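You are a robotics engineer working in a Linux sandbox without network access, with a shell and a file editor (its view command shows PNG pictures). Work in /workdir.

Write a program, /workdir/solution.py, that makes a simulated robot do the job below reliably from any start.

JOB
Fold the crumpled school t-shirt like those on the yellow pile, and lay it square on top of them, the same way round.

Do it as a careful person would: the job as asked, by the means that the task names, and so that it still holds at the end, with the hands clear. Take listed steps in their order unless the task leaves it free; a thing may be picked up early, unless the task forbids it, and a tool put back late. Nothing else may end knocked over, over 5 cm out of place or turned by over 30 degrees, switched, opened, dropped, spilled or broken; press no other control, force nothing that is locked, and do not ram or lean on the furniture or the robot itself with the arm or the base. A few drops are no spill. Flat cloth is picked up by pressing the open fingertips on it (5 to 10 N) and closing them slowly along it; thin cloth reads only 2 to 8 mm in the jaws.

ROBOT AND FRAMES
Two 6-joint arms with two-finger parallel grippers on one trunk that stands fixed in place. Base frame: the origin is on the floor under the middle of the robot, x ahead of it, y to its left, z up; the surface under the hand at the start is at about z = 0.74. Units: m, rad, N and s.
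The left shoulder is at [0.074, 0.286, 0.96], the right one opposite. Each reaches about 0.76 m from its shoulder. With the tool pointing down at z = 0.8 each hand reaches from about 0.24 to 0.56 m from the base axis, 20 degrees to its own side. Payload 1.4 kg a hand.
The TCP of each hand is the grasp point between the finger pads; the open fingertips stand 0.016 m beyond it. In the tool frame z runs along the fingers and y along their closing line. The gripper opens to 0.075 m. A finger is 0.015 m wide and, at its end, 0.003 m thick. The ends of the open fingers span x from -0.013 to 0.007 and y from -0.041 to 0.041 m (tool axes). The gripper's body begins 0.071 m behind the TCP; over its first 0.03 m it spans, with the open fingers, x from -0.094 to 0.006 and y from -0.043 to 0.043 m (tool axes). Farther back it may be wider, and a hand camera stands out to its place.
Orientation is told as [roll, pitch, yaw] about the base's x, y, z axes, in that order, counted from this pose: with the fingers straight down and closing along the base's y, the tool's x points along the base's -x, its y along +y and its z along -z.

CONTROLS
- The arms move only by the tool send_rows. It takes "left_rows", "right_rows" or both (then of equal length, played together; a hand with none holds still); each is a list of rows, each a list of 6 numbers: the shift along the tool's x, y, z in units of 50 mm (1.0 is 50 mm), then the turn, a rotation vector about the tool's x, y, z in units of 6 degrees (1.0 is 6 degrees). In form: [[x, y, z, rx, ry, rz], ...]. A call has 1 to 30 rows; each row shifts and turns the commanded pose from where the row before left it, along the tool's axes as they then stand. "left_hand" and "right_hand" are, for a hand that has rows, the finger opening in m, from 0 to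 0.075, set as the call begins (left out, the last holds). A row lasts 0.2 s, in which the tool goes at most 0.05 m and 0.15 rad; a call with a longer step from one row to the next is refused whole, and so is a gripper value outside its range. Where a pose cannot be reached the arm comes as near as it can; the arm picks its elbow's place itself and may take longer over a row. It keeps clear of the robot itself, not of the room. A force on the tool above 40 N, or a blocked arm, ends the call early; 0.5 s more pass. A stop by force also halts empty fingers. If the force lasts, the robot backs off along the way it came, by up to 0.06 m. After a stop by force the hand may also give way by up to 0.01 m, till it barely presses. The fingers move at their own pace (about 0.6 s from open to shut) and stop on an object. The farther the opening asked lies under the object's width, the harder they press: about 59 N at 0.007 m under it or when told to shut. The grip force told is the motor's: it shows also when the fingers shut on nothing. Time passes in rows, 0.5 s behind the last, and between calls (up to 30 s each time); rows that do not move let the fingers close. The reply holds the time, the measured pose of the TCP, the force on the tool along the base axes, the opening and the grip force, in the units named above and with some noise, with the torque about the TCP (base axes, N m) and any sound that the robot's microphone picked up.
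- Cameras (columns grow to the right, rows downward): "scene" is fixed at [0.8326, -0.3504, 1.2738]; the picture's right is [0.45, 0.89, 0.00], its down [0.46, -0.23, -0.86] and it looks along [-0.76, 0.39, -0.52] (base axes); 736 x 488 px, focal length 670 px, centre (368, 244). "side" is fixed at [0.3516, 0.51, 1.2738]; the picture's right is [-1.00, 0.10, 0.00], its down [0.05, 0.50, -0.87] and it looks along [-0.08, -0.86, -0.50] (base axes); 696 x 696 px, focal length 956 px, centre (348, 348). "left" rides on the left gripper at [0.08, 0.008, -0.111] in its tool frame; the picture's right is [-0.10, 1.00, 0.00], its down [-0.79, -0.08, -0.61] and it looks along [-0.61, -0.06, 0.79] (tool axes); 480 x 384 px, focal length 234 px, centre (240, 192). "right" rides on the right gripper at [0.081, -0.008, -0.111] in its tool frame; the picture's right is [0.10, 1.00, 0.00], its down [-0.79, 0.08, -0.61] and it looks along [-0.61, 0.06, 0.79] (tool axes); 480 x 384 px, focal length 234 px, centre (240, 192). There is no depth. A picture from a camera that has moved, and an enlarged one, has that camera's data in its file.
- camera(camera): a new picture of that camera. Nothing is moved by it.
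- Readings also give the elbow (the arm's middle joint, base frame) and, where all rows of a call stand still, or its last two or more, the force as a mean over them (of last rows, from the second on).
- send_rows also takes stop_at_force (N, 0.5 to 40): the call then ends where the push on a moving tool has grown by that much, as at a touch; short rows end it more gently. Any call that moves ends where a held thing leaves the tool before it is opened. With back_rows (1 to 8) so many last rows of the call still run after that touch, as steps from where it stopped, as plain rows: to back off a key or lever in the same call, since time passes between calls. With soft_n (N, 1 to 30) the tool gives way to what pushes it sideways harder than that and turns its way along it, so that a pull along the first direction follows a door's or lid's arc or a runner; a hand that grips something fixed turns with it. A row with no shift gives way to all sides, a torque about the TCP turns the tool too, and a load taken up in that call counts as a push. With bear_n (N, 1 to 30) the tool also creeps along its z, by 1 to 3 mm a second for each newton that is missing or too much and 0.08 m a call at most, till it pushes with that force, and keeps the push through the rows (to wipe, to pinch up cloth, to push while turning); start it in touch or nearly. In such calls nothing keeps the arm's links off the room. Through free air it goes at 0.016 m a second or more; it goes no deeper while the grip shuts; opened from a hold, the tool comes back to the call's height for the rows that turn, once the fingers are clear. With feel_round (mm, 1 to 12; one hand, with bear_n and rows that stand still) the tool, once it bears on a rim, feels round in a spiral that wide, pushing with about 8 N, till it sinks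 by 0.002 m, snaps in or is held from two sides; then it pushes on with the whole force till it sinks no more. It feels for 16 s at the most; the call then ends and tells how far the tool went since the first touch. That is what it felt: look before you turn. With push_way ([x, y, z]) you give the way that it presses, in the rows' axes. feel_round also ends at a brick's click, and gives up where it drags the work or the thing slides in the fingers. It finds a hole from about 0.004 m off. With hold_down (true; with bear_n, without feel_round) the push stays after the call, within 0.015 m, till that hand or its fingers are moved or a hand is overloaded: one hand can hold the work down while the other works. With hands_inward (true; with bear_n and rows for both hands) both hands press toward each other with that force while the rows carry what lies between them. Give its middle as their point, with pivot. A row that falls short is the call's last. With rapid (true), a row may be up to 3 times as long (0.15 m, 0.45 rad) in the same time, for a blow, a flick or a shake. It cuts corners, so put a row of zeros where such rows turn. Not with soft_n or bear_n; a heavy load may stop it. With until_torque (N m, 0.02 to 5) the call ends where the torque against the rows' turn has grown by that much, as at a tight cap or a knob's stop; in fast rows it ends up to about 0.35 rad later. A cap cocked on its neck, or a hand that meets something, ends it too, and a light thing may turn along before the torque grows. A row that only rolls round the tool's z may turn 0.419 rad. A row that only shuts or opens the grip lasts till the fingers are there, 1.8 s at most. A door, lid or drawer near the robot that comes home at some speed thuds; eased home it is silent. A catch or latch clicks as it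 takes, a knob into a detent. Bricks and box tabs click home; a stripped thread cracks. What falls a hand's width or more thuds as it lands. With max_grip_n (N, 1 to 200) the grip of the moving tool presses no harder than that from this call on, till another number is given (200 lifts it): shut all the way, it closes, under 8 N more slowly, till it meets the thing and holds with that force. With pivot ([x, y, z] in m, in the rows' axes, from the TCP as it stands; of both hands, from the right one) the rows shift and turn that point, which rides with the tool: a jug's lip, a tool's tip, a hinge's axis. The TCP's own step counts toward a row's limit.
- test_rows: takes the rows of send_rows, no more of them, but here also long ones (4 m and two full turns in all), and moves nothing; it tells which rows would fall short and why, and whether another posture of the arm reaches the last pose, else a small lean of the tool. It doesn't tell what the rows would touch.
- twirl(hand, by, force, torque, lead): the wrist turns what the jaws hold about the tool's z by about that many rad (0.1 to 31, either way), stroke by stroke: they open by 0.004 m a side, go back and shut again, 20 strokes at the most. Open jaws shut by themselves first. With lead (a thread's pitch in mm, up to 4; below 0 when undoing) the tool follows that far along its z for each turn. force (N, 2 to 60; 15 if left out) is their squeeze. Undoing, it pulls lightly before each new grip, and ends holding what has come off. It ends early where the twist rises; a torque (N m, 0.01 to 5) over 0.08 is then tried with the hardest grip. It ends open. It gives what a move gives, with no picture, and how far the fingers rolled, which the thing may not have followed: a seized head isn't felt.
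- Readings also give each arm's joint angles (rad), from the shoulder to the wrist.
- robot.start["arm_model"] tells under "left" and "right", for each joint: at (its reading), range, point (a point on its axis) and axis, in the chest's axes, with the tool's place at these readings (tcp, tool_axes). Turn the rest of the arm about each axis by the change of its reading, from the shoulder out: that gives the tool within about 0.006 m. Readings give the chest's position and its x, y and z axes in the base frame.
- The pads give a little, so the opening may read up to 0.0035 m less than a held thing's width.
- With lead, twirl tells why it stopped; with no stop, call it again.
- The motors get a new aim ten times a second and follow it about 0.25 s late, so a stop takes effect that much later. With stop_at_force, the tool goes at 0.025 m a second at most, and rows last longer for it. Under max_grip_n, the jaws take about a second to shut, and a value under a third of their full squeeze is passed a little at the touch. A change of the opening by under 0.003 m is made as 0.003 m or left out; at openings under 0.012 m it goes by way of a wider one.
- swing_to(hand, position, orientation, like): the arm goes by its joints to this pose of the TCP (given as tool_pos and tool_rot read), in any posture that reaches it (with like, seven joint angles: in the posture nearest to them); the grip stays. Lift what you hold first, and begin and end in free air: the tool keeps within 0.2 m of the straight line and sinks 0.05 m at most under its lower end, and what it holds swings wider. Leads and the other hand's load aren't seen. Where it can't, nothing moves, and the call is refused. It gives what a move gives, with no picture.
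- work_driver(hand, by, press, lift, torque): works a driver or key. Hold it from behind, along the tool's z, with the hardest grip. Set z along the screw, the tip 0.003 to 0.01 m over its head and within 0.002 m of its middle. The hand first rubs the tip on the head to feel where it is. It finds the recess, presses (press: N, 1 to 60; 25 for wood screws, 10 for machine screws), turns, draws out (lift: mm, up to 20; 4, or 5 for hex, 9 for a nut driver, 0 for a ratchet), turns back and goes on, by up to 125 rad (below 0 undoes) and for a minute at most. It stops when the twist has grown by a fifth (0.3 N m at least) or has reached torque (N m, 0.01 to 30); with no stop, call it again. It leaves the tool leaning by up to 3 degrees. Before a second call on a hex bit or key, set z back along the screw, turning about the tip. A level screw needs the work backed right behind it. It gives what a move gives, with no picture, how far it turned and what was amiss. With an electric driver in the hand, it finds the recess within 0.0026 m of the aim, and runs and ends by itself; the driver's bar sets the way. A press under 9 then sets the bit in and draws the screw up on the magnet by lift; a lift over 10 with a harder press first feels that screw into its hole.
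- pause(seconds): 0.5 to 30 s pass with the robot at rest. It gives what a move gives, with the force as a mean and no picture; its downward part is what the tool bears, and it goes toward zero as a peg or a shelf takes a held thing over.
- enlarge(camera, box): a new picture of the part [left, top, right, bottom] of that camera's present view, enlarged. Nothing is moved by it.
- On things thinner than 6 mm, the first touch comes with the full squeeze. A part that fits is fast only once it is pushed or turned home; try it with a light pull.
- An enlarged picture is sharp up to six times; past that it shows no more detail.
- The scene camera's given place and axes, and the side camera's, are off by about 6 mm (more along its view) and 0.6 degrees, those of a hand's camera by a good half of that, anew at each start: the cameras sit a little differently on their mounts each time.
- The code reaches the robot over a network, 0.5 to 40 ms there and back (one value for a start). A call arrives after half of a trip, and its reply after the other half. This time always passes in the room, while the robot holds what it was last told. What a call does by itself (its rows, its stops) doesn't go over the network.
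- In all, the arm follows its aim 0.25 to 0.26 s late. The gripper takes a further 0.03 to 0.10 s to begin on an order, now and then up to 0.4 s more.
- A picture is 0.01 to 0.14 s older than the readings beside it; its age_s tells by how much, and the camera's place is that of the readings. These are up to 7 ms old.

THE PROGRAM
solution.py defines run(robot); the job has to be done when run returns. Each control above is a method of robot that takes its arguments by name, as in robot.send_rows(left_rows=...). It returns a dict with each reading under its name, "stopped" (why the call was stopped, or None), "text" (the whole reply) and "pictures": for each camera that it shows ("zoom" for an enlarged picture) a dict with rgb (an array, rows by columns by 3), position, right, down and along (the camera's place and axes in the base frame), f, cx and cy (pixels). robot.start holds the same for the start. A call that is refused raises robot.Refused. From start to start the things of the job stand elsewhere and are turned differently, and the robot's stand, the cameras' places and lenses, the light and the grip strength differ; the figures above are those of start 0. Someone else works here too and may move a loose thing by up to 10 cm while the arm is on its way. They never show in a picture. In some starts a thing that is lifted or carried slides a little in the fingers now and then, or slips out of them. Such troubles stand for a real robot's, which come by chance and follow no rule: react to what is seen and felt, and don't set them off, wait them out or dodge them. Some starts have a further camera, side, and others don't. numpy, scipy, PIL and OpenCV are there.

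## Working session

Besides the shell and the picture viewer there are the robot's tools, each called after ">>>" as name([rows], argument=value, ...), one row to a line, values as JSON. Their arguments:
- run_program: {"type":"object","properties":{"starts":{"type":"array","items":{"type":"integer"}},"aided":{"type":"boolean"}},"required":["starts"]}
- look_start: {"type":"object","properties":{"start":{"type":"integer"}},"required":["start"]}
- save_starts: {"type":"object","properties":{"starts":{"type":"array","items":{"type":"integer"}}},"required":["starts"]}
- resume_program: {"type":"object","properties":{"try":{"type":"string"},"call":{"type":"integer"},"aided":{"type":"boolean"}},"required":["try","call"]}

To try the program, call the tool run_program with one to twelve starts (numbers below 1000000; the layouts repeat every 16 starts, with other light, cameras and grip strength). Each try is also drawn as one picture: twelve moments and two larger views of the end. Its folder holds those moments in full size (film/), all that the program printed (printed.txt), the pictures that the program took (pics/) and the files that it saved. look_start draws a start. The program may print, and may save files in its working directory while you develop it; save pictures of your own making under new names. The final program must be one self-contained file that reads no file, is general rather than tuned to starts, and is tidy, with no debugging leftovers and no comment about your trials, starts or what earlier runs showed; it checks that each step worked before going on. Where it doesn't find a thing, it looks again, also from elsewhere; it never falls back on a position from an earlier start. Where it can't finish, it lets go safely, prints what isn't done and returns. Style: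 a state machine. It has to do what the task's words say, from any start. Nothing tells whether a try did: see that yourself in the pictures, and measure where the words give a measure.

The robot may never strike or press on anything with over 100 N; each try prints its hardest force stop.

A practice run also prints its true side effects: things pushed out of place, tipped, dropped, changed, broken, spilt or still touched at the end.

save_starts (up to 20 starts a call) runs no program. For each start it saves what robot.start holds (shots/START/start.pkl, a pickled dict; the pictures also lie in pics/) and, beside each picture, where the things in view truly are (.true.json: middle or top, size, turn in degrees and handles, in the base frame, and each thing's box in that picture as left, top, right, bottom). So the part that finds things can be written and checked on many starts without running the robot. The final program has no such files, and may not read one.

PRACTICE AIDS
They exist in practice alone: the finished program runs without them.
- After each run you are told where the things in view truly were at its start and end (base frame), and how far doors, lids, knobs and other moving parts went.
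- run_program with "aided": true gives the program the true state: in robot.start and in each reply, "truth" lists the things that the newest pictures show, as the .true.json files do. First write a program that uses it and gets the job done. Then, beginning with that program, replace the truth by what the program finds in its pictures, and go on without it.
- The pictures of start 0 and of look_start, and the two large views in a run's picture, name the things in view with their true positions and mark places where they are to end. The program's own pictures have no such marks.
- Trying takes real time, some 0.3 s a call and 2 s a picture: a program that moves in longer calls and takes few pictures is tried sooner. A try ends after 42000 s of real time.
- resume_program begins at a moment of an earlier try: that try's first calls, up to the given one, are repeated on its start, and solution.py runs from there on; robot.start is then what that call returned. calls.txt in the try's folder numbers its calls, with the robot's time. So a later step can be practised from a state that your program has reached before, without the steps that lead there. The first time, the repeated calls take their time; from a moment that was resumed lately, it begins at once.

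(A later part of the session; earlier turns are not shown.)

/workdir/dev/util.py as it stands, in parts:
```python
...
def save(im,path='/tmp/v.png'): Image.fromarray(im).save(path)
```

```bash
cd /workdir && for s in 144 147 153 156; do echo "=== $s"; cut -c1-170 runs/045_start$s/printed.txt | head -90; done; cat dev/tops.py
```

```text
=== 144
the shirt does not lie neatly on the pile
the shirt lies folded on the pile
=== 147
the folds are not neat
setback: the shirt is not where it was
setback: a move was stopped: stopped in row 2 (right hand): the force on the tool passed its limit at 40 N (the readings are from after the stop); the commanded pose is n
the shirt lies folded on the pile
=== 153
setback: the shirt is out of reach
setback: the shirt is out of reach
setback: the shirt is out of reach
setback: the shirt is out of reach
setback: the shirt is out of reach
the shirt does not lie neatly on the pile
the shirt lies folded on the pile
=== 156
the shirt does not lie neatly on the pile
setback: the shirt is not where it was
the shirt does not lie neatly on the pile
the shirt lies folded on the pile
"""tops.py RUN START [first last] : hand pictures of an unaided try, grouped and projected on the table"""
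import sys,glob,os,json
import numpy as np, cv2
from PIL import Image, ImageDraw
run,s=sys.argv[1:3]; lo,hi=(int(sys.argv[3]),int(sys.argv[4])) if len(sys.argv)>3 else (1,9999)
d=f'/workdir/runs/{run}_start{s}'
calls=[l.split() for l in open(d+'/calls.txt')]
cams=[(int(c[0]),float(c[1])) for c in calls if c[-1]=='camera']
fs=[f for f in sorted(glob.glob(d+'/pics/*.png'),key=lambda f:int(os.path.basename(f).split('_')[0])) if not os.path.basename(f).startswith('000')]
assert len(fs)==len(cams),(len(fs),len(cams))
groups=[]
for f,(n,t) in zip(fs,cams):
    if groups and n-groups[-1][-1][1]<=3: groups[-1].append((f,n,t))
    else: groups.append([(f,n,t)])
Y0,Y1=(float(sys.argv[5]),float(sys.argv[6])) if len(sys.argv)>5 else (-0.6,0.5)
c=0.004; X,Y=np.meshgrid(np.arange(0.95,0.1,-c),np.arange(Y1,Y0,-c),indexing='ij'); P=np.stack([X,Y,0*X+0.745],-1); tiles=[]
for g in groups:
    if not lo<=g[0][1]<=hi: continue
    best=np.zeros(X.shape); out=np.zeros(X.shape+(3,),'u1')
    for f,n,t in g:
        j=json.load(open(f[:-4]+'.json')); im=np.asarray(Image.open(f).convert('RGB')); D=P-j['position']; z=D@j['along']
        u,v=j['cx']+j['f']*(D@j['right'])/np.maximum(z,1e-3),j['cy']+j['f']*(D@j['down'])/np.maximum(z,1e-3)
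        w=cv2.remap(im,u.astype('f4'),v.astype('f4'),cv2.INTER_LINEAR)
        q=(z>0.05)*(u>0)*(u<479)*(v>0)*(v<383)*(-D[...,2]/np.linalg.norm(D,axis=-1))*np.where(w.max(-1)<75,0.1,1)
        out[q>best]=w[q>best]; best=np.maximum(best,q)
    t=Image.fromarray(out); ImageDraw.Draw(t).text((3,3),f'{g[0][1]}-{g[-1][1]} {g[0][2]:.0f}s',fill=(255,0,0)); tiles.append(t)
w,h=tiles[0].size; C=1930//w; out=Image.new('RGB',(w*C,h*((len(tiles)+C-1)//C)))
for i,im in enumerate(tiles): out.paste(im,(w*(i%C),h*(i//C)))
out.save('/tmp/v.png'); print(len(tiles),out.size)
```

View /workdir/runs/045_start147/film.png

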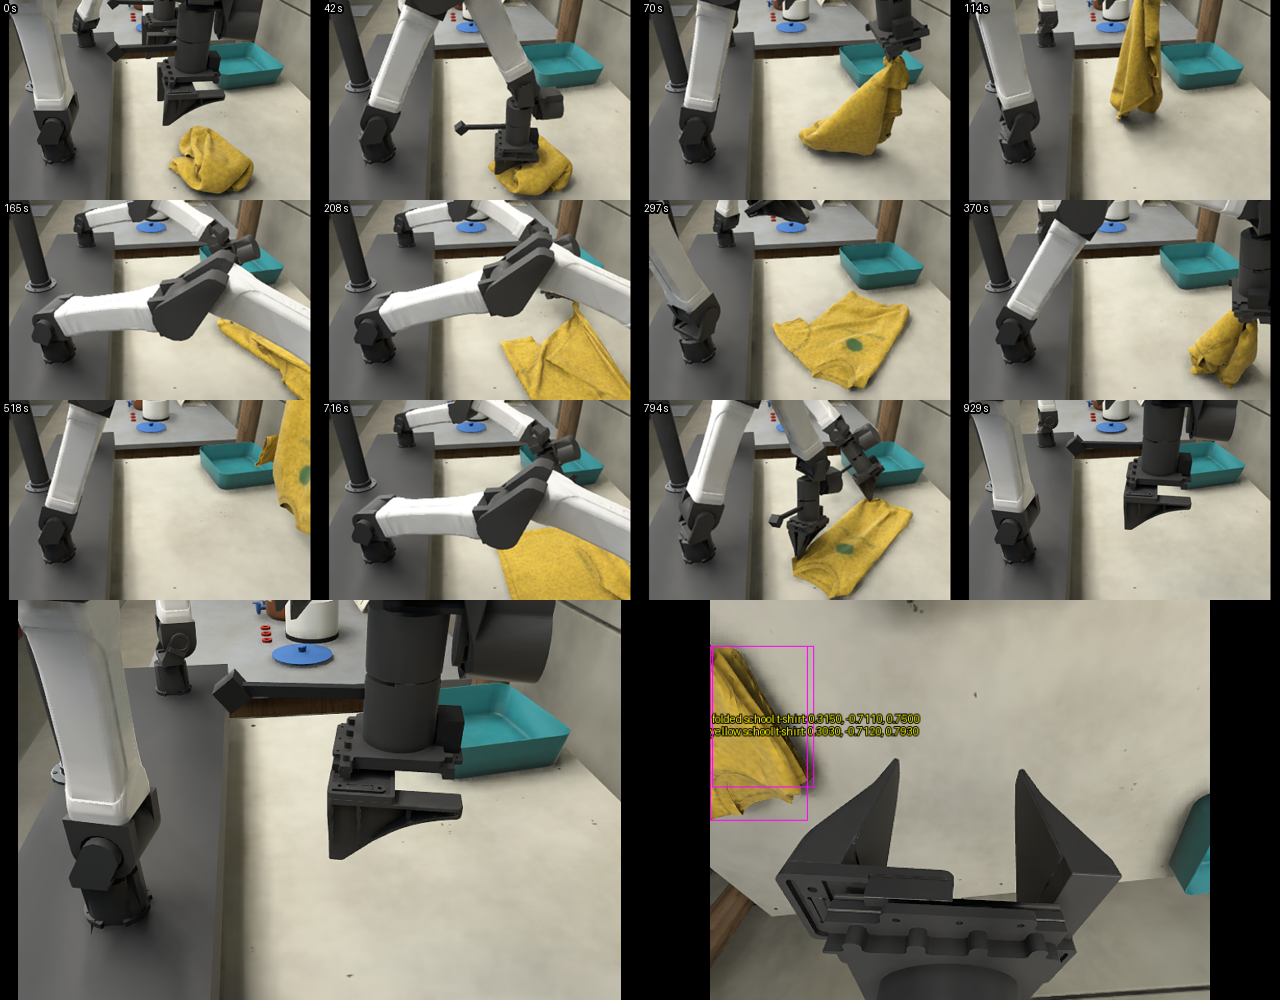

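View /workdir/runs/045_start156/film.png

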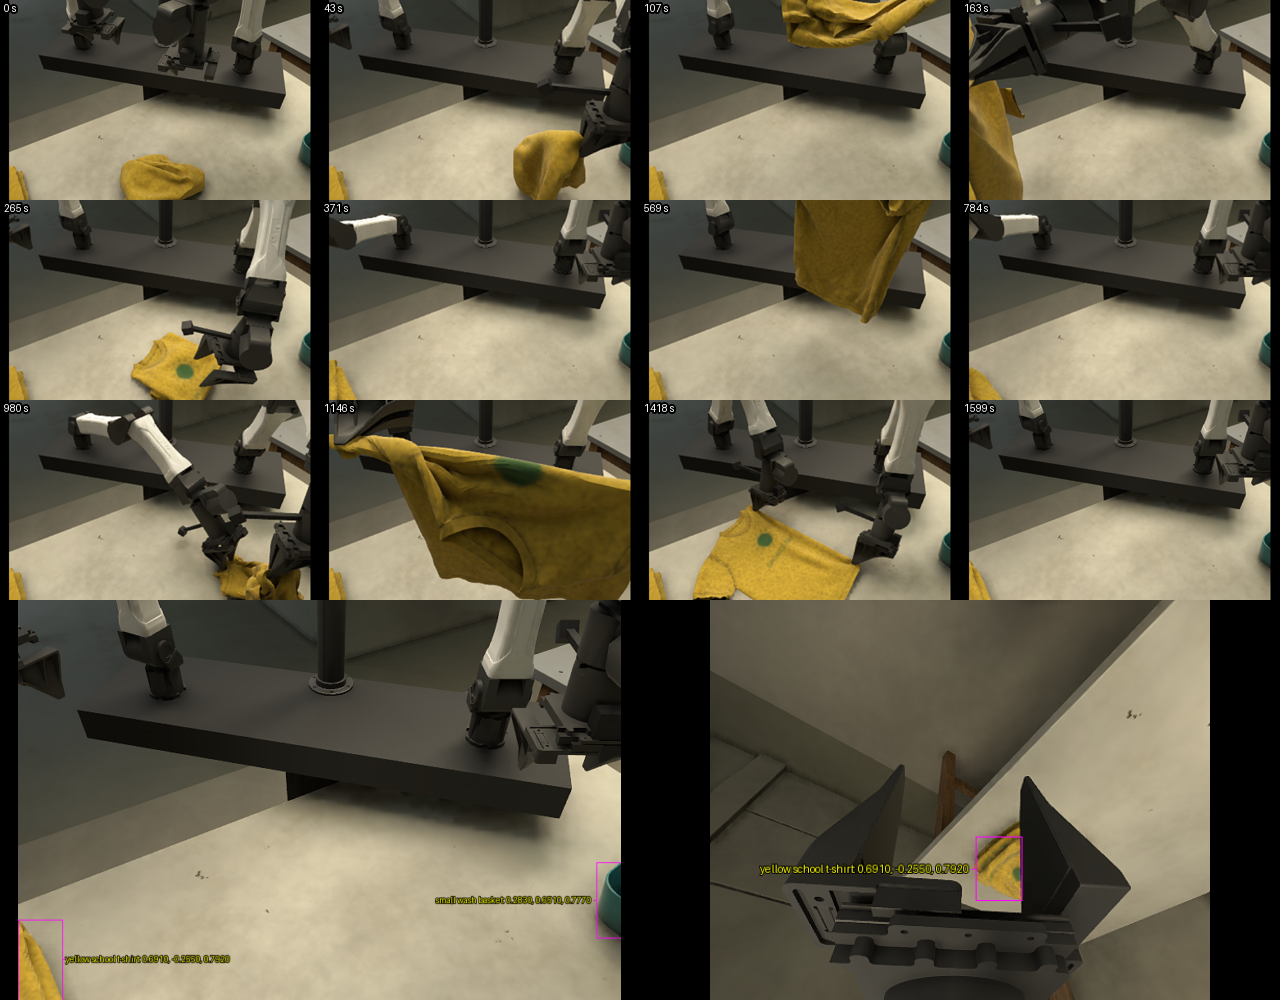

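View /workdir/runs/044_start148/film.png

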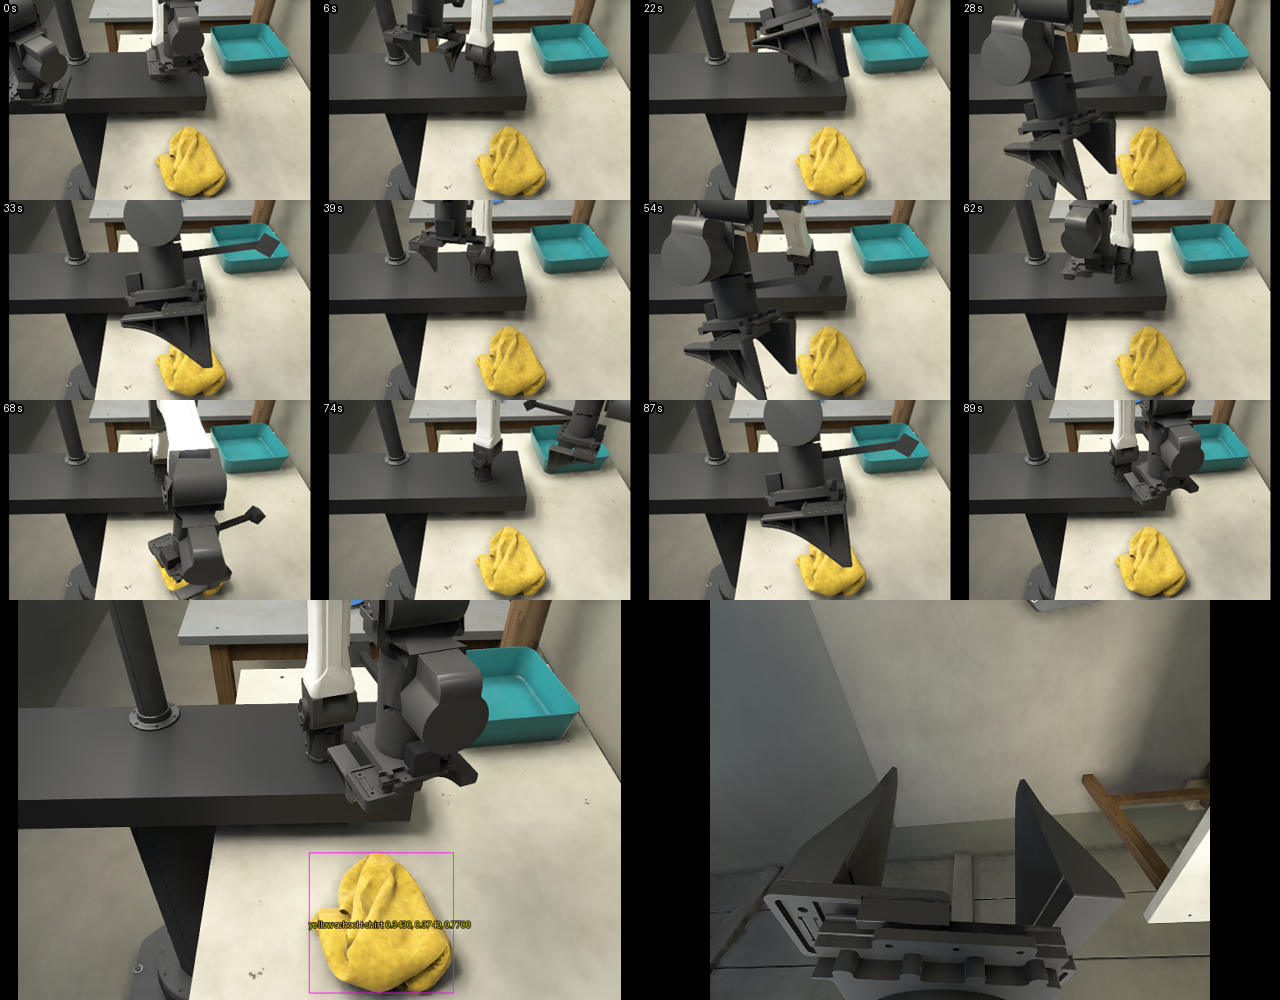

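```bash
cd /workdir && grep -n "not where it was" -B32 -A6 solution.py | sed -n 1,120p; head -5 runs/045_start147/calls.txt; grep -n -i "stop" runs/045_start147/calls.txt | head; python dev/tops.py 045 147 1 9999 -0.85 0.4 && cp /tmp/v.png /tmp/t147.png; python dev/tops.py 045 156 1 9999 -0.5 0.7 && cp /tmp/v.png /tmp/t156.png
```

```text
1494-            if self.pile is None:
1495-                points = spread_over(ROOM, grown(blob, 15))
1496-                self.pile = find_pile(hands.look(points, [nearer_hand(points.mean(0))], least=3), self.table)
1497-        if self.pile is None:
1498-            raise Setback('no pile is in sight')
1499-        self.see_pile()
1500-        if self.flat_site(0.3)[0] > 1.8:
1501-            self.room = None
1502-            raise Setback('too little of the table is in reach of both hands')
1503-        self.cloth = self.shirt_in(views, ROOM)
1504-        self.see_shirt(points_in(self.cloth.outline))
1505-        return self.take_stock
1506-
1507-    def view_pile(self):
1508-        points = at(points_in(self.pile.corners(), 0.06), self.pile.top)
1509-        return self.hands.look(points, [nearer_hand(self.pile.origin)], least=3)
1510-
1511-    def note_pile(self, views):
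1512-        """Take over the pile's place from these views; whether they show it well, and about where it was."""
1513-        old = self.pile
1514-        new = find_stack(views, at(old.place(old.badge), old.top))
1515-        whole = new is not None and new.fullness > 0.93 and old.width - 0.02 < new.width < new.length < COLLAR[0] / 1.6
1516-        if whole:
1517-            self.pile = new
1518-        self.room = depth_in(self.free & ~ROOM.fill(self.pile.corners(0.035)), ROOM)
1519-        relief = np.where(ROOM.fill(self.pile.corners(0.02)), self.pile.top, TABLE)
1520-        relief[grown(self.things, 10) & ~ROOM.fill(self.pile.corners(0.2))] = TABLE + 0.11
1521-        for arm in self.hands.arms.values():
1522-            arm.relief = relief
1523-        return whole and np.abs(new.corners() - old.corners()).max() < 0.04
1524-
1525-    def see_pile(self):
1526:        """Measure the pile from near by, and once more if it is not where it was."""
1527-        if not self.note_pile(self.view_pile()):
1528-            self.note_pile(self.view_pile())
1529-
1530-    def shirt_in(self, views, grid):
1531-        """The largest patch of cloth on the table beside the pile."""
1532-        self.views, views = views, list(map(copy.copy, views))
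1533-        for view in views:
1534-            view.clear = view.clear & ~view.cover([self.pile.block(TABLE, 0.008)])
1535-        chart = Map(views, grid)
1536-        chart.cloth &= ROOM.sample(self.table, grid.xy) > 0.5
1537-        blobs = chart.blobs()
1538-        if not blobs:
1539:            raise Setback('the shirt is not where it was')
1540-        return Cloth(chart, blobs[0])
1541-
1542-    def see_shirt(self, expected, hands=tuple(SIDE), least=1):
1543-        """Look at the points where the shirt should be, and then at whatever of its outline is still unseen."""
1544-        grid = around(expected.mean(0), max(0.42, np.ptp(expected, axis=0).max() / 2 + 0.1))
1545-        views = self.hands.look(expected, hands, least=least)
1 1.8 s send_rows
2 1.8 s camera
3 1.9 s camera
4 3.9 s send_rows
5 3.9 s camera
37 (1878, 1491)
70 (1800, 2556)
```

View /tmp/t147.png

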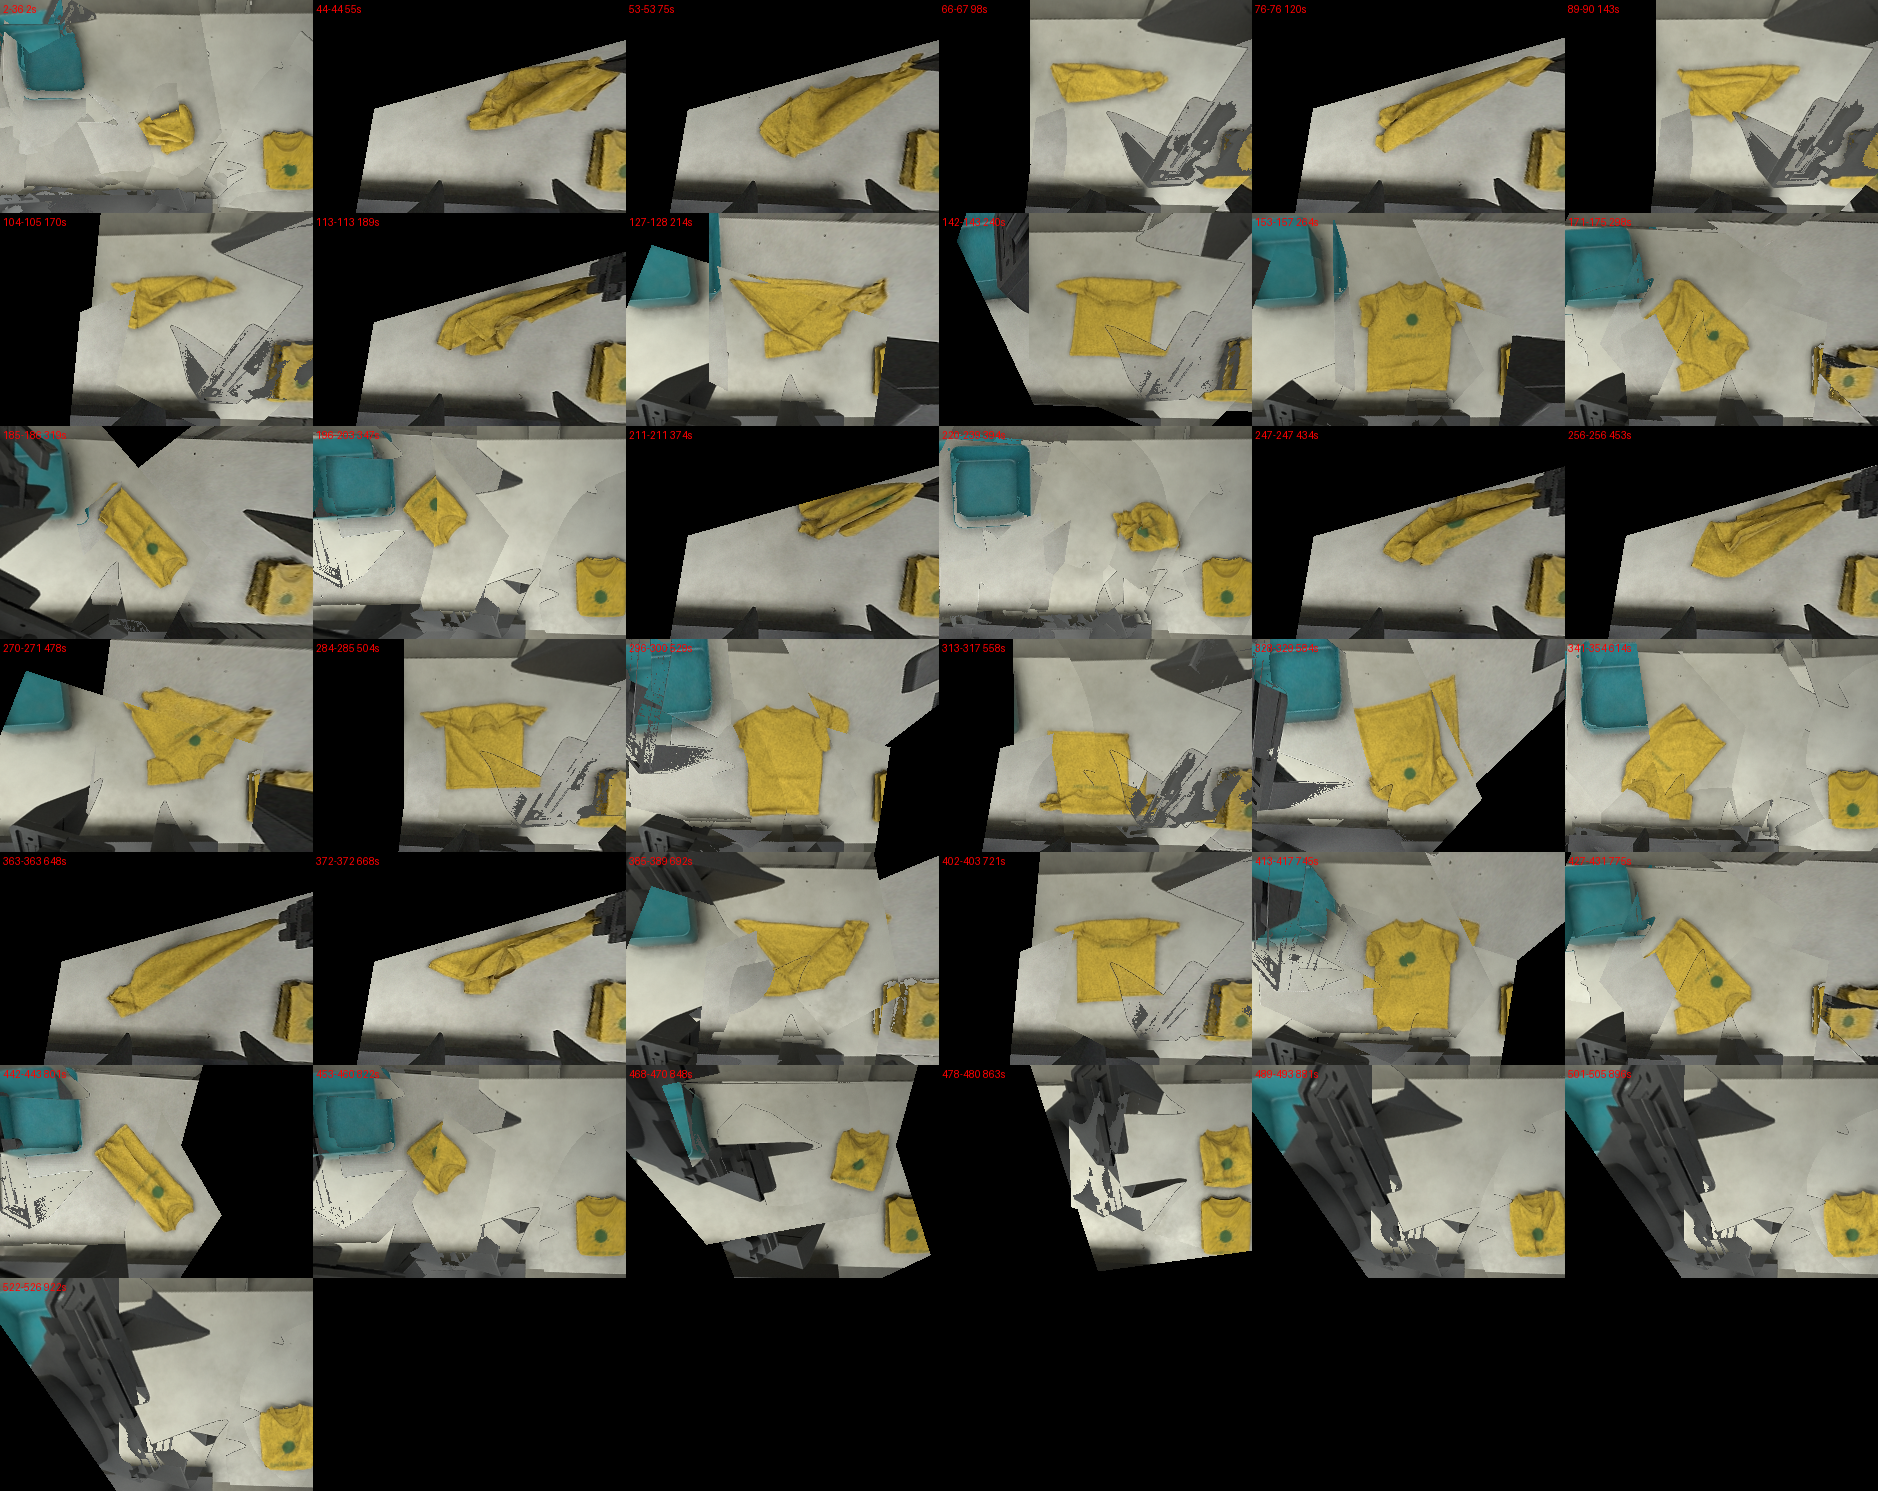

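View /tmp/t156.png

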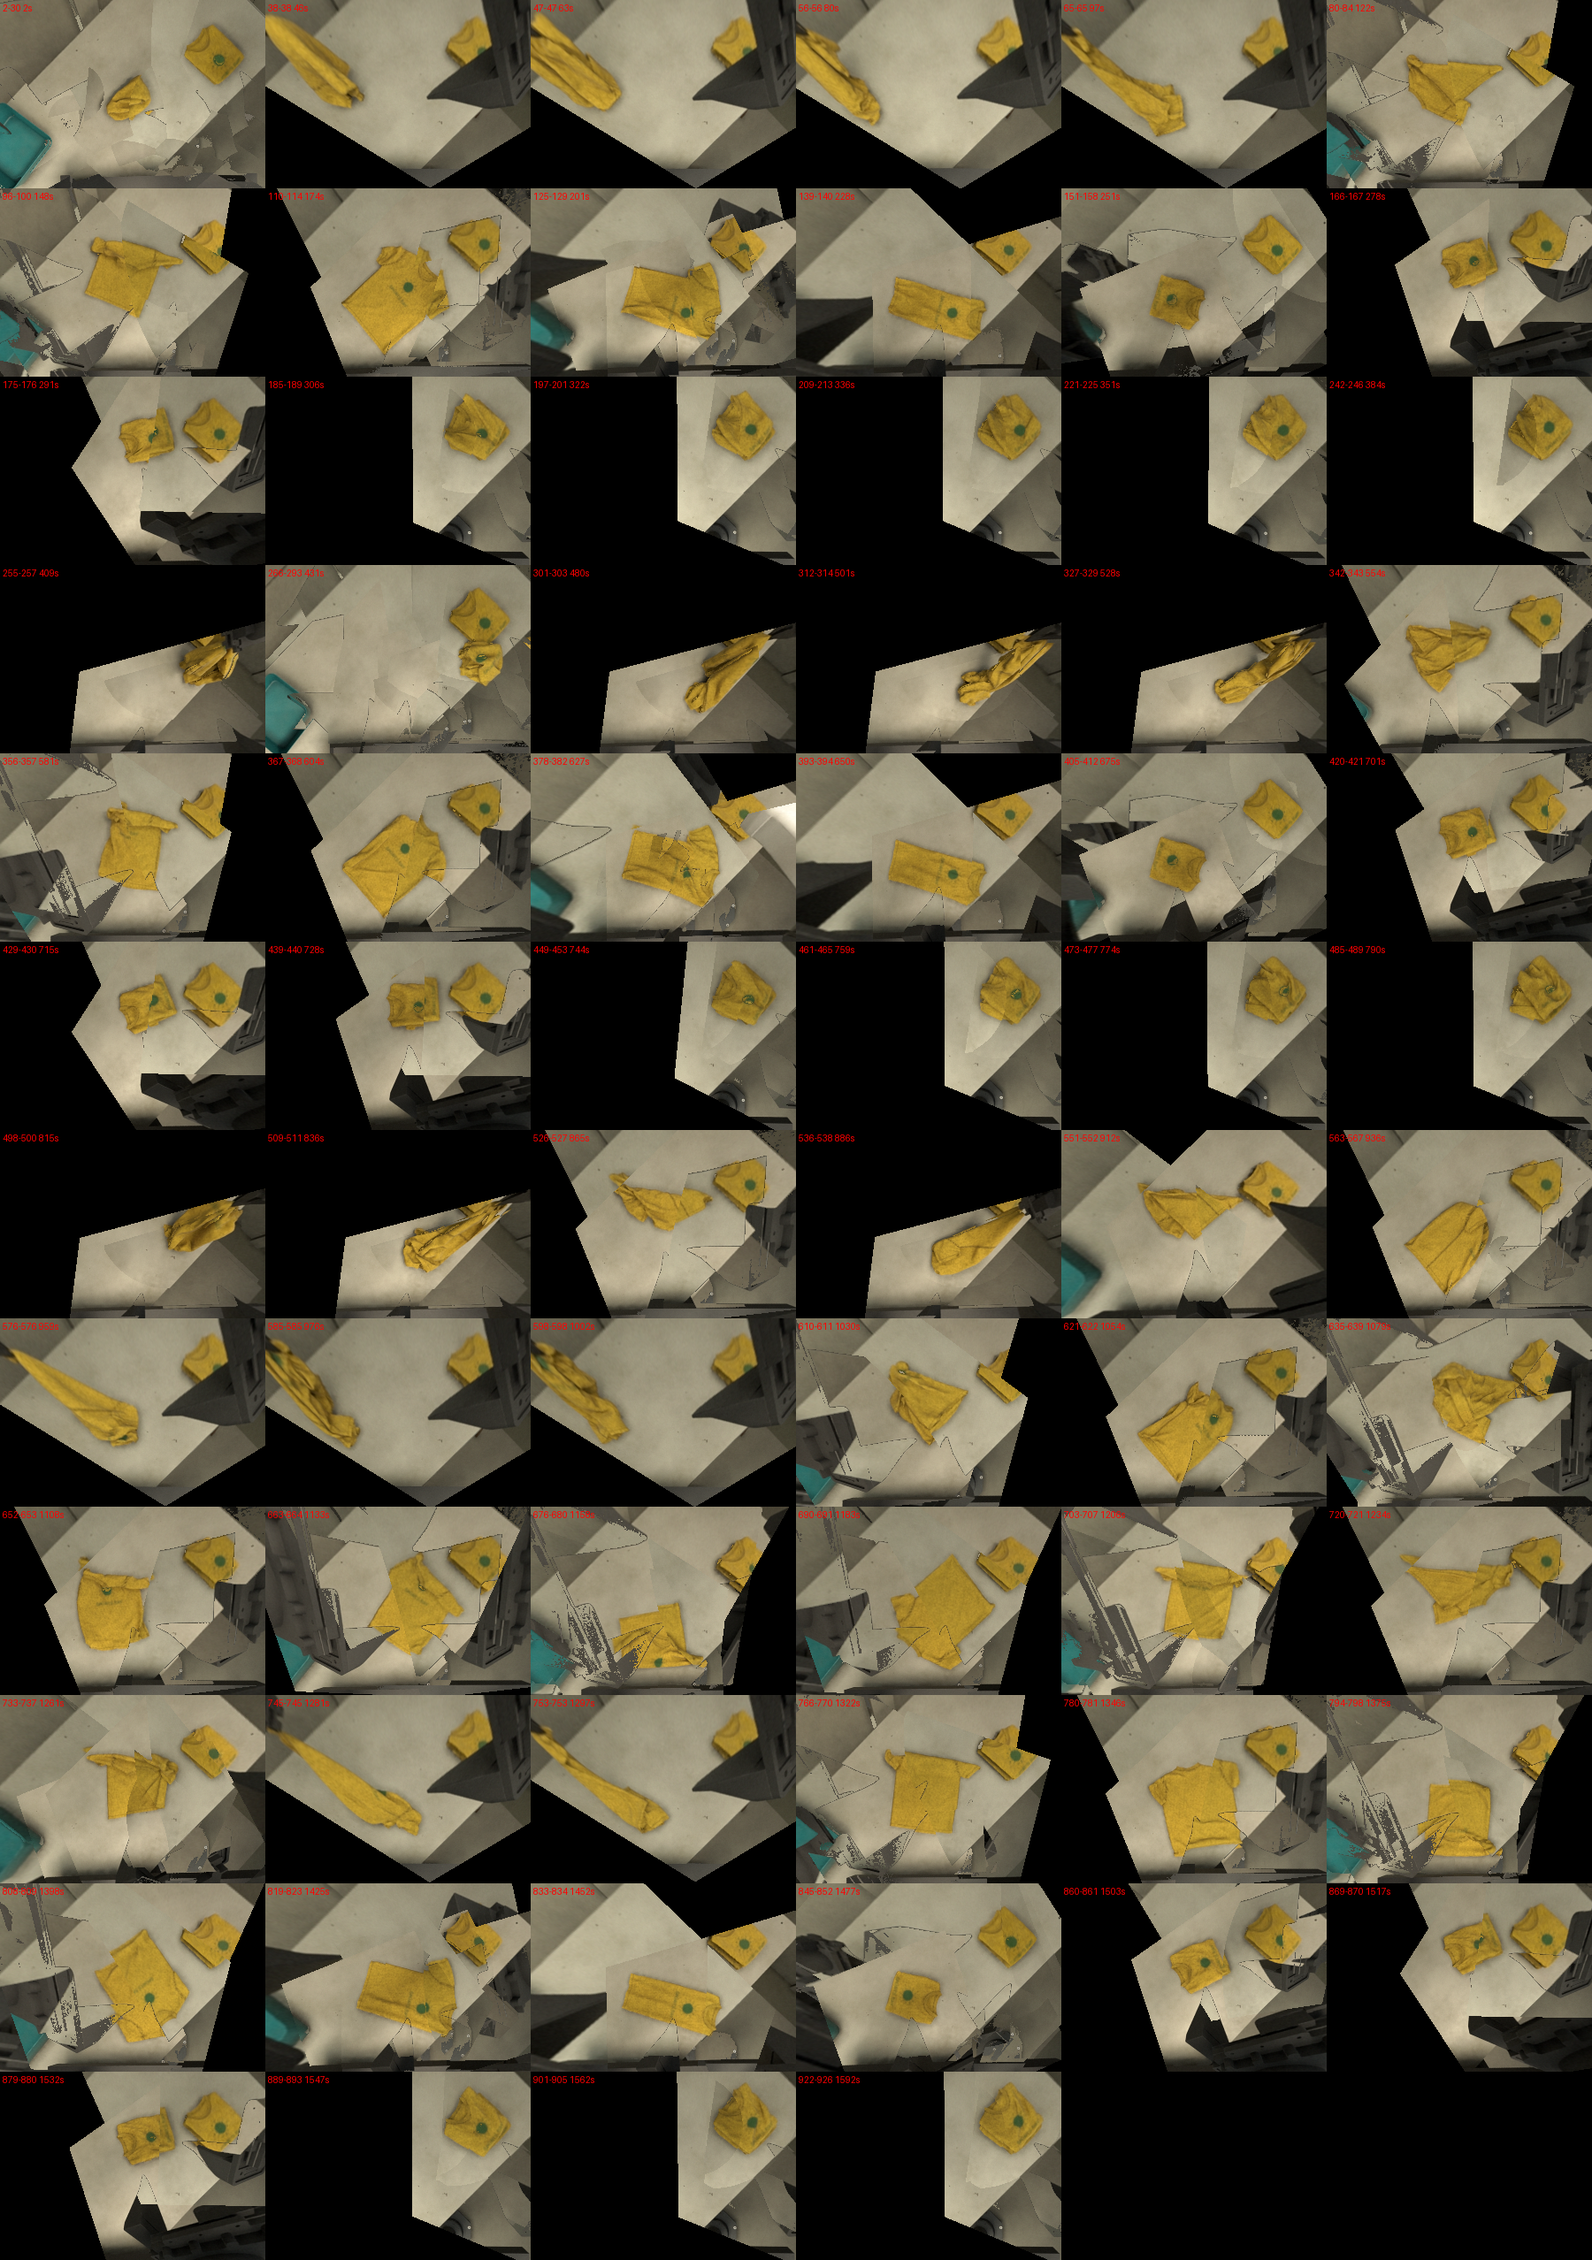

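```bash
cd /workdir && grep -n "def let_go\|def recover\|def release\|def put_down\|def run\|def set_down" solution.py; sed -n '/^class Job/,/def view_pile/p' solution.py | head -90; sed -n '/    def recover/,/^$/p;/    def let_go/,/^$/p' solution.py; tail -12 solution.py; sed -n '205,224p' runs/045_start147/calls.txt | tr '\n' ';'; echo; sed -n '338,356p' runs/045_start147/calls.txt | tr '\n' ';'
```

```text
1043:    def let_go(self, hands, opening=0.03):
1975:    def recover(self):
2005:def run(robot):
class Job:
    """The state machine: each state is a method that returns the next one, or None at the end."""

    def __init__(self, robot):
        self.hands, self.began = Hands(robot), time.time()
        self.table = self.free = self.things = self.room = self.pile = None
        self.views = self.cloth = self.frame = self.packet = self.placed = self.badge = self.ends = self.corners = None
        self.lead, self.side, self.lay_sign, self.span, self.by_hem = 'left', 1, 1, 0.0, False
        self.folds, self.tries, self.stacking, self.offset = 0, collections.Counter(), False, np.zeros(3)
        self.doubted, self.undone = collections.Counter(), 'the shirt is not folded'

    @property
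    def spent(self):
        """The share of the time that is used up."""
        return max(self.hands.time / ROBOT_TIME, (time.time() - self.began) / REAL_TIME)

    def attempt(self, name, most):
        """Count a try of a step; whether it may still be made before the shirt is shaken out anew."""
        self.tries[name] += 1
        return self.tries[name] <= most

    def pinch(self, grasps, **options):
        self.hands.pinch(grasps, self.cloth.centre, **options)

    # ---- looking

    def survey(self):
        """Look all round, fit the arms' errors, and find the table, the pile and the shirt."""
        hands, views = self.hands, []
        for radius, swing, height, lean, spin in SURVEY + np.array([0, 10, 0, 0, 0]) * self.tries['survey']:
            goals = {}
            for hand, side in SIDE.items():
                out = heading(np.radians(swing * side))
                R = posed(np.radians((swing + spin) * side), out * np.radians(lean))
                goals[hand] = inverse(hand, at(shoulder_axis(hand)[:2] + radius * out, height), R)[0]
            hands.travel(goals, hold=2)
            views += map(hands.view, SIDE)
        for hand, arm in hands.arms.items():
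            own = [view for view in views if view.lens.hand == hand]
            arm.white = table_white(own)
            for view in own:
                view.classify(arm.white)
        hands.bundle = Bundle(hands.arms, views)
        self.table, bare = find_table(views, hands.bundle.agreed)
        self.free, self.things = find_room(self.table, bare, Map(views, ROOM).cloth)
        self.pile = find_pile(views, self.table)
        for blob in cloth_patches(views, self.table):
            if self.pile is None:
                points = spread_over(ROOM, grown(blob, 15))
                self.pile = find_pile(hands.look(points, [nearer_hand(points.mean(0))], least=3), self.table)
        if self.pile is None:
            raise Setback('no pile is in sight')
        self.see_pile()
        if self.flat_site(0.3)[0] > 1.8:
            self.room = None
            raise Setback('too little of the table is in reach of both hands')
        self.cloth = self.shirt_in(views, ROOM)
        self.see_shirt(points_in(self.cloth.outline))
        return self.take_stock

    def view_pile(self):
    def let_go(self, hands, opening=0.03):
        if hands:
            self.stay(hands, grip={hand: opening for hand in hands}, touching=True)
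            self.rise(hands)

    def recover(self):
        """After a setback: go on with the shirt as it hangs from one hand, or let it go and look for it anew."""
        hands = self.hands
        hanging = [hand for hand, arm in hands.arms.items() if arm.holding and arm.tip[2] > TABLE + 0.22]
        if hanging:
            self.lead = hanging[0]
            hands.let_go([OTHER[self.lead]], OPEN)
            return self.start_afresh
        hands.let_go(list(SIDE), OPEN)
        if self.room is None:
            return self.survey if self.attempt('survey', 2) else None
        if self.stacking:
            return self.square_up
        self.see_pile()
        self.see_shirt(spread_over(ROOM, self.table & (np.linalg.norm(ROOM.xy, axis=-1) < 0.85)))
        self.see_shirt(points_in(self.cloth.outline))
        return self.take_stock

        if state is None or job.spent > (1.0 if job.folds else 0.85):
            break
        try:
            state = state()
        except (Setback, ValueError, IndexError, TypeError, cv2.error) as setback:
            print('setback:', setback)
            state = job.recover
    try:
        job.finish()
    except Setback as setback:
        print('setback:', setback)
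    print('not done: ' + job.undone if job.undone else 'the shirt lies folded on the pile')
205 359.4 s send_rows;206 360.3 s send_rows;207 362.1 s send_rows;208 368.9 s send_rows;209 370.4 s send_rows;210 374.3 s send_rows;211 374.3 s camera;212 375.4 s send_rows;213 378.6 s send_rows;214 379.8 s send_rows;215 380.7 s send_rows;216 382.4 s send_rows;217 389.1 s send_rows;218 390.2 s send_rows;219 394.0 s send_rows;220 394.1 s camera;221 395.4 s send_rows;222 399.3 s send_rows;223 399.3 s camera;224 401.0 s send_rows;
338 607.2 s send_rows;339 610.6 s send_rows;340 614.1 s send_rows;341 614.1 s camera;342 615.8 s send_rows;343 615.8 s camera;344 617.7 s send_rows;345 617.7 s camera;346 621.1 s send_rows;347 621.1 s camera;348 621.1 s camera;349 623.3 s send_rows;350 623.3 s camera;351 623.4 s camera;352 626.4 s send_rows;353 626.4 s camera;354 626.4 s camera;355 631.0 s send_rows;356 632.1 s send_rows;
```

```bash
cd /workdir && sed -n '/    def start_afresh/,/    def stretch/p' solution.py | head -120; python - <<'E'
import glob,os,json
from PIL import Image, ImageDraw
tiles=[]
for s,wanted in ((147,(211,220,223)),(156,(255,257,266))):
    d=f'/workdir/runs/045_start{s}'
    cams=[int(l.split()[0]) for l in open(d+'/calls.txt') if l.split()[-1]=='camera']
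    fs=[f for f in sorted(glob.glob(d+'/pics/*.png'),key=lambda f:int(os.path.basename(f).split('_')[0])) if not os.path.basename(f).startswith('000')]
    for n,f in zip(cams,fs):
        if n in wanted:
            im=Image.open(f).convert('RGB'); ImageDraw.Draw(im).text((4,4),f'{s} call {n} {os.path.basename(f)}',fill=(255,0,0)); tiles.append(im)
out=Image.new('RGB',(480*3,384*2))
for i,im in enumerate(tiles): out.paste(im,(480*(i%3),384*(i//3)))
out.save('/tmp/v.png')
E
sed -n '250,268p' runs/045_start156/calls.txt | tr '\n' ';'
```

```text
    def start_afresh(self):
        """Forget all progress: the shirt is in one hand, by any place."""
        self.folds, self.lay_sign, self.ends, self.stacking = 0, 1, None, False
        self.undone = 'the shirt is not folded'
        self.tries.clear()
        return self.trail

    def trail(self):
        """Let the shirt hang from one hand and draw it out on the table, so that its lowest corner lies free."""
        hands, lead = self.hands, self.lead
        site, route = self.trail_site(lead)[1:]
        here = hands[lead].tip
        lift = [at(here, max(here[2], TABLE + 0.25)), at((here + route[0]) / 2, TABLE + 0.5)]
        hands.carry({lead: [*lift, *route]}, firm=0)
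        self.see_shirt(points_in(site.place(box((-0.24, 0.08), (-0.08, 0.08)))), [OTHER[lead]])
        corner = self.cloth.grip_at(self.cloth.tip_towards(-site.way))
        self.tries['trail'] += 1
        grasps = hands.choose({OTHER[lead]: corner})[0]
        if self.tries['trail'] > 1 and grasps:
            self.pinch(grasps)
            return self.try_span
        hands.let_go([lead])
        self.pinch(hands.choose({lead: corner})[0])
        return self.trail

    def try_span(self):
        """Hold the shirt up taut: if the hands are not far apart they have no opposite corners, and one lets go."""
        if self.hold_taut() > 0.405 or self.tries['trail'] > 2:
            return self.lay_down
        self.hands.let_go([OTHER[self.lead]], OPEN)
        self.hands.stand_aside([OTHER[self.lead]])
        return self.trail

    def spread_site(self, span):
        """The frame and routes for laying the shirt down from two corners so far apart."""
        plan, hem = abreast(CORNER_LAY, self.lay_sign * span), abreast([(-0.14, 0)], self.lay_sign * 0.3)
        footprint = np.array([(0.21, span / 2), (0.24, 0), (0.21, -span / 2), (0, -0.19), (-0.17, -0.16),
                              (-0.17, 0.16), (0, 0.19)])
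        site = find_sites(self.room, footprint, lambda place: route_strain(place(plan)) + route_strain(place(hem)),
                          uncrossed(plan))[0][1]
        return site, site.routes(plan)

    def hold_taut(self):
        """Lift the shirt with both hands and draw them apart; returns the length of cloth between them."""
        hands = self.hands
        apart = np.clip(hands.span, 0.25, 0.43)
        hands.hang({hand: route[0] for hand, route in
                    self.spread_site(0.48)[0].routes(abreast([(-0.17, 0.48)], self.lay_sign * apart)).items()})
        self.span = hands.stretch(0.52) - 0.012
        return self.span

    def spread(self):
        """Hold the shirt up taut by two corners; if they are as close as those of the hem, lay it as by those."""
        self.side = self.lay_sign
        return self.lay_flat if self.hold_taut() < 2 * HEM[1] + 0.005 else self.lay_down

    def lay_down(self):
        """Draw the shirt down on the table from both hands, with its lowest part trailing."""
        site, routes = self.spread_site(self.span)
        self.hands.carry(routes, firm=0.05)
        return self.leave(routes, site.place(box((-0.2, 0.24), (-self.span / 2 - 0.03, self.span / 2 + 0.03))), False)

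    def leave(self, routes, outline, by_hem):
        """Let go at the ends of the routes, and look at the shirt where it should lie."""
        self.ends, self.lay_sign, self.by_hem = np.array([route[-1, :2] for route in routes.values()]), 1, by_hem
        self.hands.let_go(list(SIDE))
        self.see_shirt(points_in(outline))
        return self.take_stock

    def take_corner(self):
        """Pinch one of the corners alone, so that the shirt untwists as it hangs."""
        self.ends, self.tries['trail'] = None, 1
        self.pinch_one(self.corners)
        return self.trail

    def corner_grasps(self, corners, liking=0.0):
        """The best grasps for two places of the outline, farther in if need be; and 1 or -1 for their order."""
        options = []
        for side, depth in itertools.product((1, -1), (0.018, 0.04)):
            grips = [self.cloth.grip_at(corner, depth) for corner in corners[::side]]
            grasps, cost = self.hands.choose(dict(zip(SIDE, grips)))
            options.append((cost + 500 * depth - liking * side, grasps, side))
        return min(options, key=rating)[1:]

    def take_corners(self):
        """Pinch the two corners that are most likely the sleeves; if they cannot be had together, the first alone."""
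        grasps = self.corner_grasps(self.corners)[0]
        if grasps is None:
            self.corners = self.corners[:1]
            return self.take_corner
        self.ends = None
        self.pinch(grasps)
        return self.spread

    def take_pair(self, corner, outwards):
        """Pinch a corner of the pattern and its mirror image; returns the side of the shirt that the left hand has."""
        frame = self.frame
        corners = [self.cloth.tip_towards(outwards * mirror @ frame.axes, frame.place(corner * mirror), 0.06)
                   for mirror in np.array([(1, 1), (1, -1)])]
        grasps, side = self.corner_grasps(corners, 3 * frame.way[0])
        self.ends, self.folds = None, 0
        self.pinch(grasps)
        self.span = np.linalg.norm(grasps['left'][0] - grasps['right'][0])
        return side

    def take_sleeves(self):
        """Pinch both sleeves, to lay the shirt down with the same face up."""
        self.lay_sign = self.take_pair(SLEEVE, (0.3, 1))
        return self.spread

    def turn_over(self):
        """Pinch both sleeves, to lay the shirt down the other way, with the other face up."""
        self.lay_sign = -self.take_pair(SLEEVE, (0.3, 1))
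        return self.spread

    def take_hem(self):
        """Pinch both corners of the hem."""
        self.side = self.take_pair(HEM, (-1, 1))
        return self.lay_flat

250 395.2 s send_rows;251 397.2 s send_rows;252 403.8 s send_rows;253 405.5 s send_rows;254 409.4 s send_rows;255 409.4 s camera;256 411.1 s send_rows;257 411.1 s camera;258 412.4 s send_rows;259 415.6 s send_rows;260 416.7 s send_rows;261 417.6 s send_rows;262 419.3 s send_rows;263 426.0 s send_rows;264 427.1 s send_rows;265 431.0 s send_rows;266 431.0 s camera;267 432.7 s send_rows;268 432.7 s camera;
```

View /tmp/v.png

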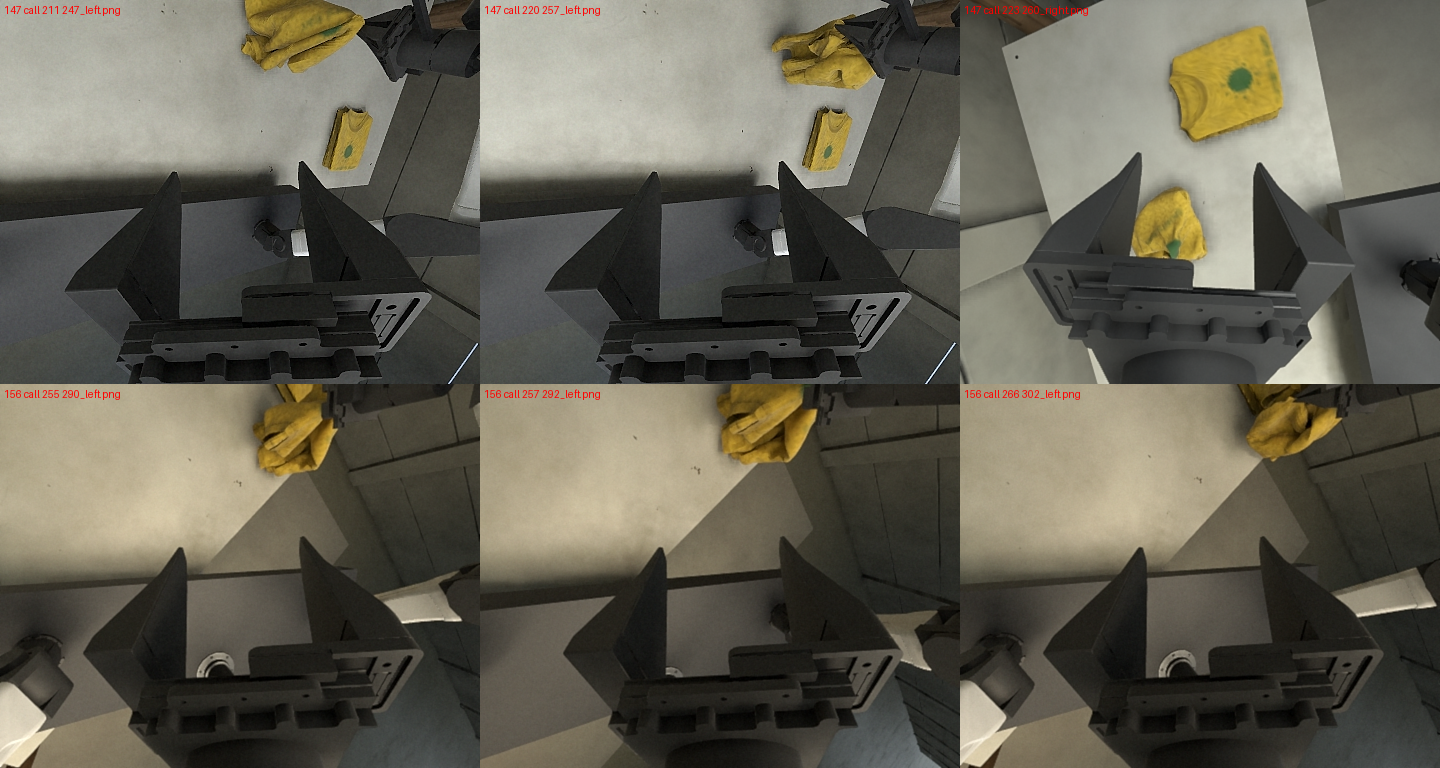

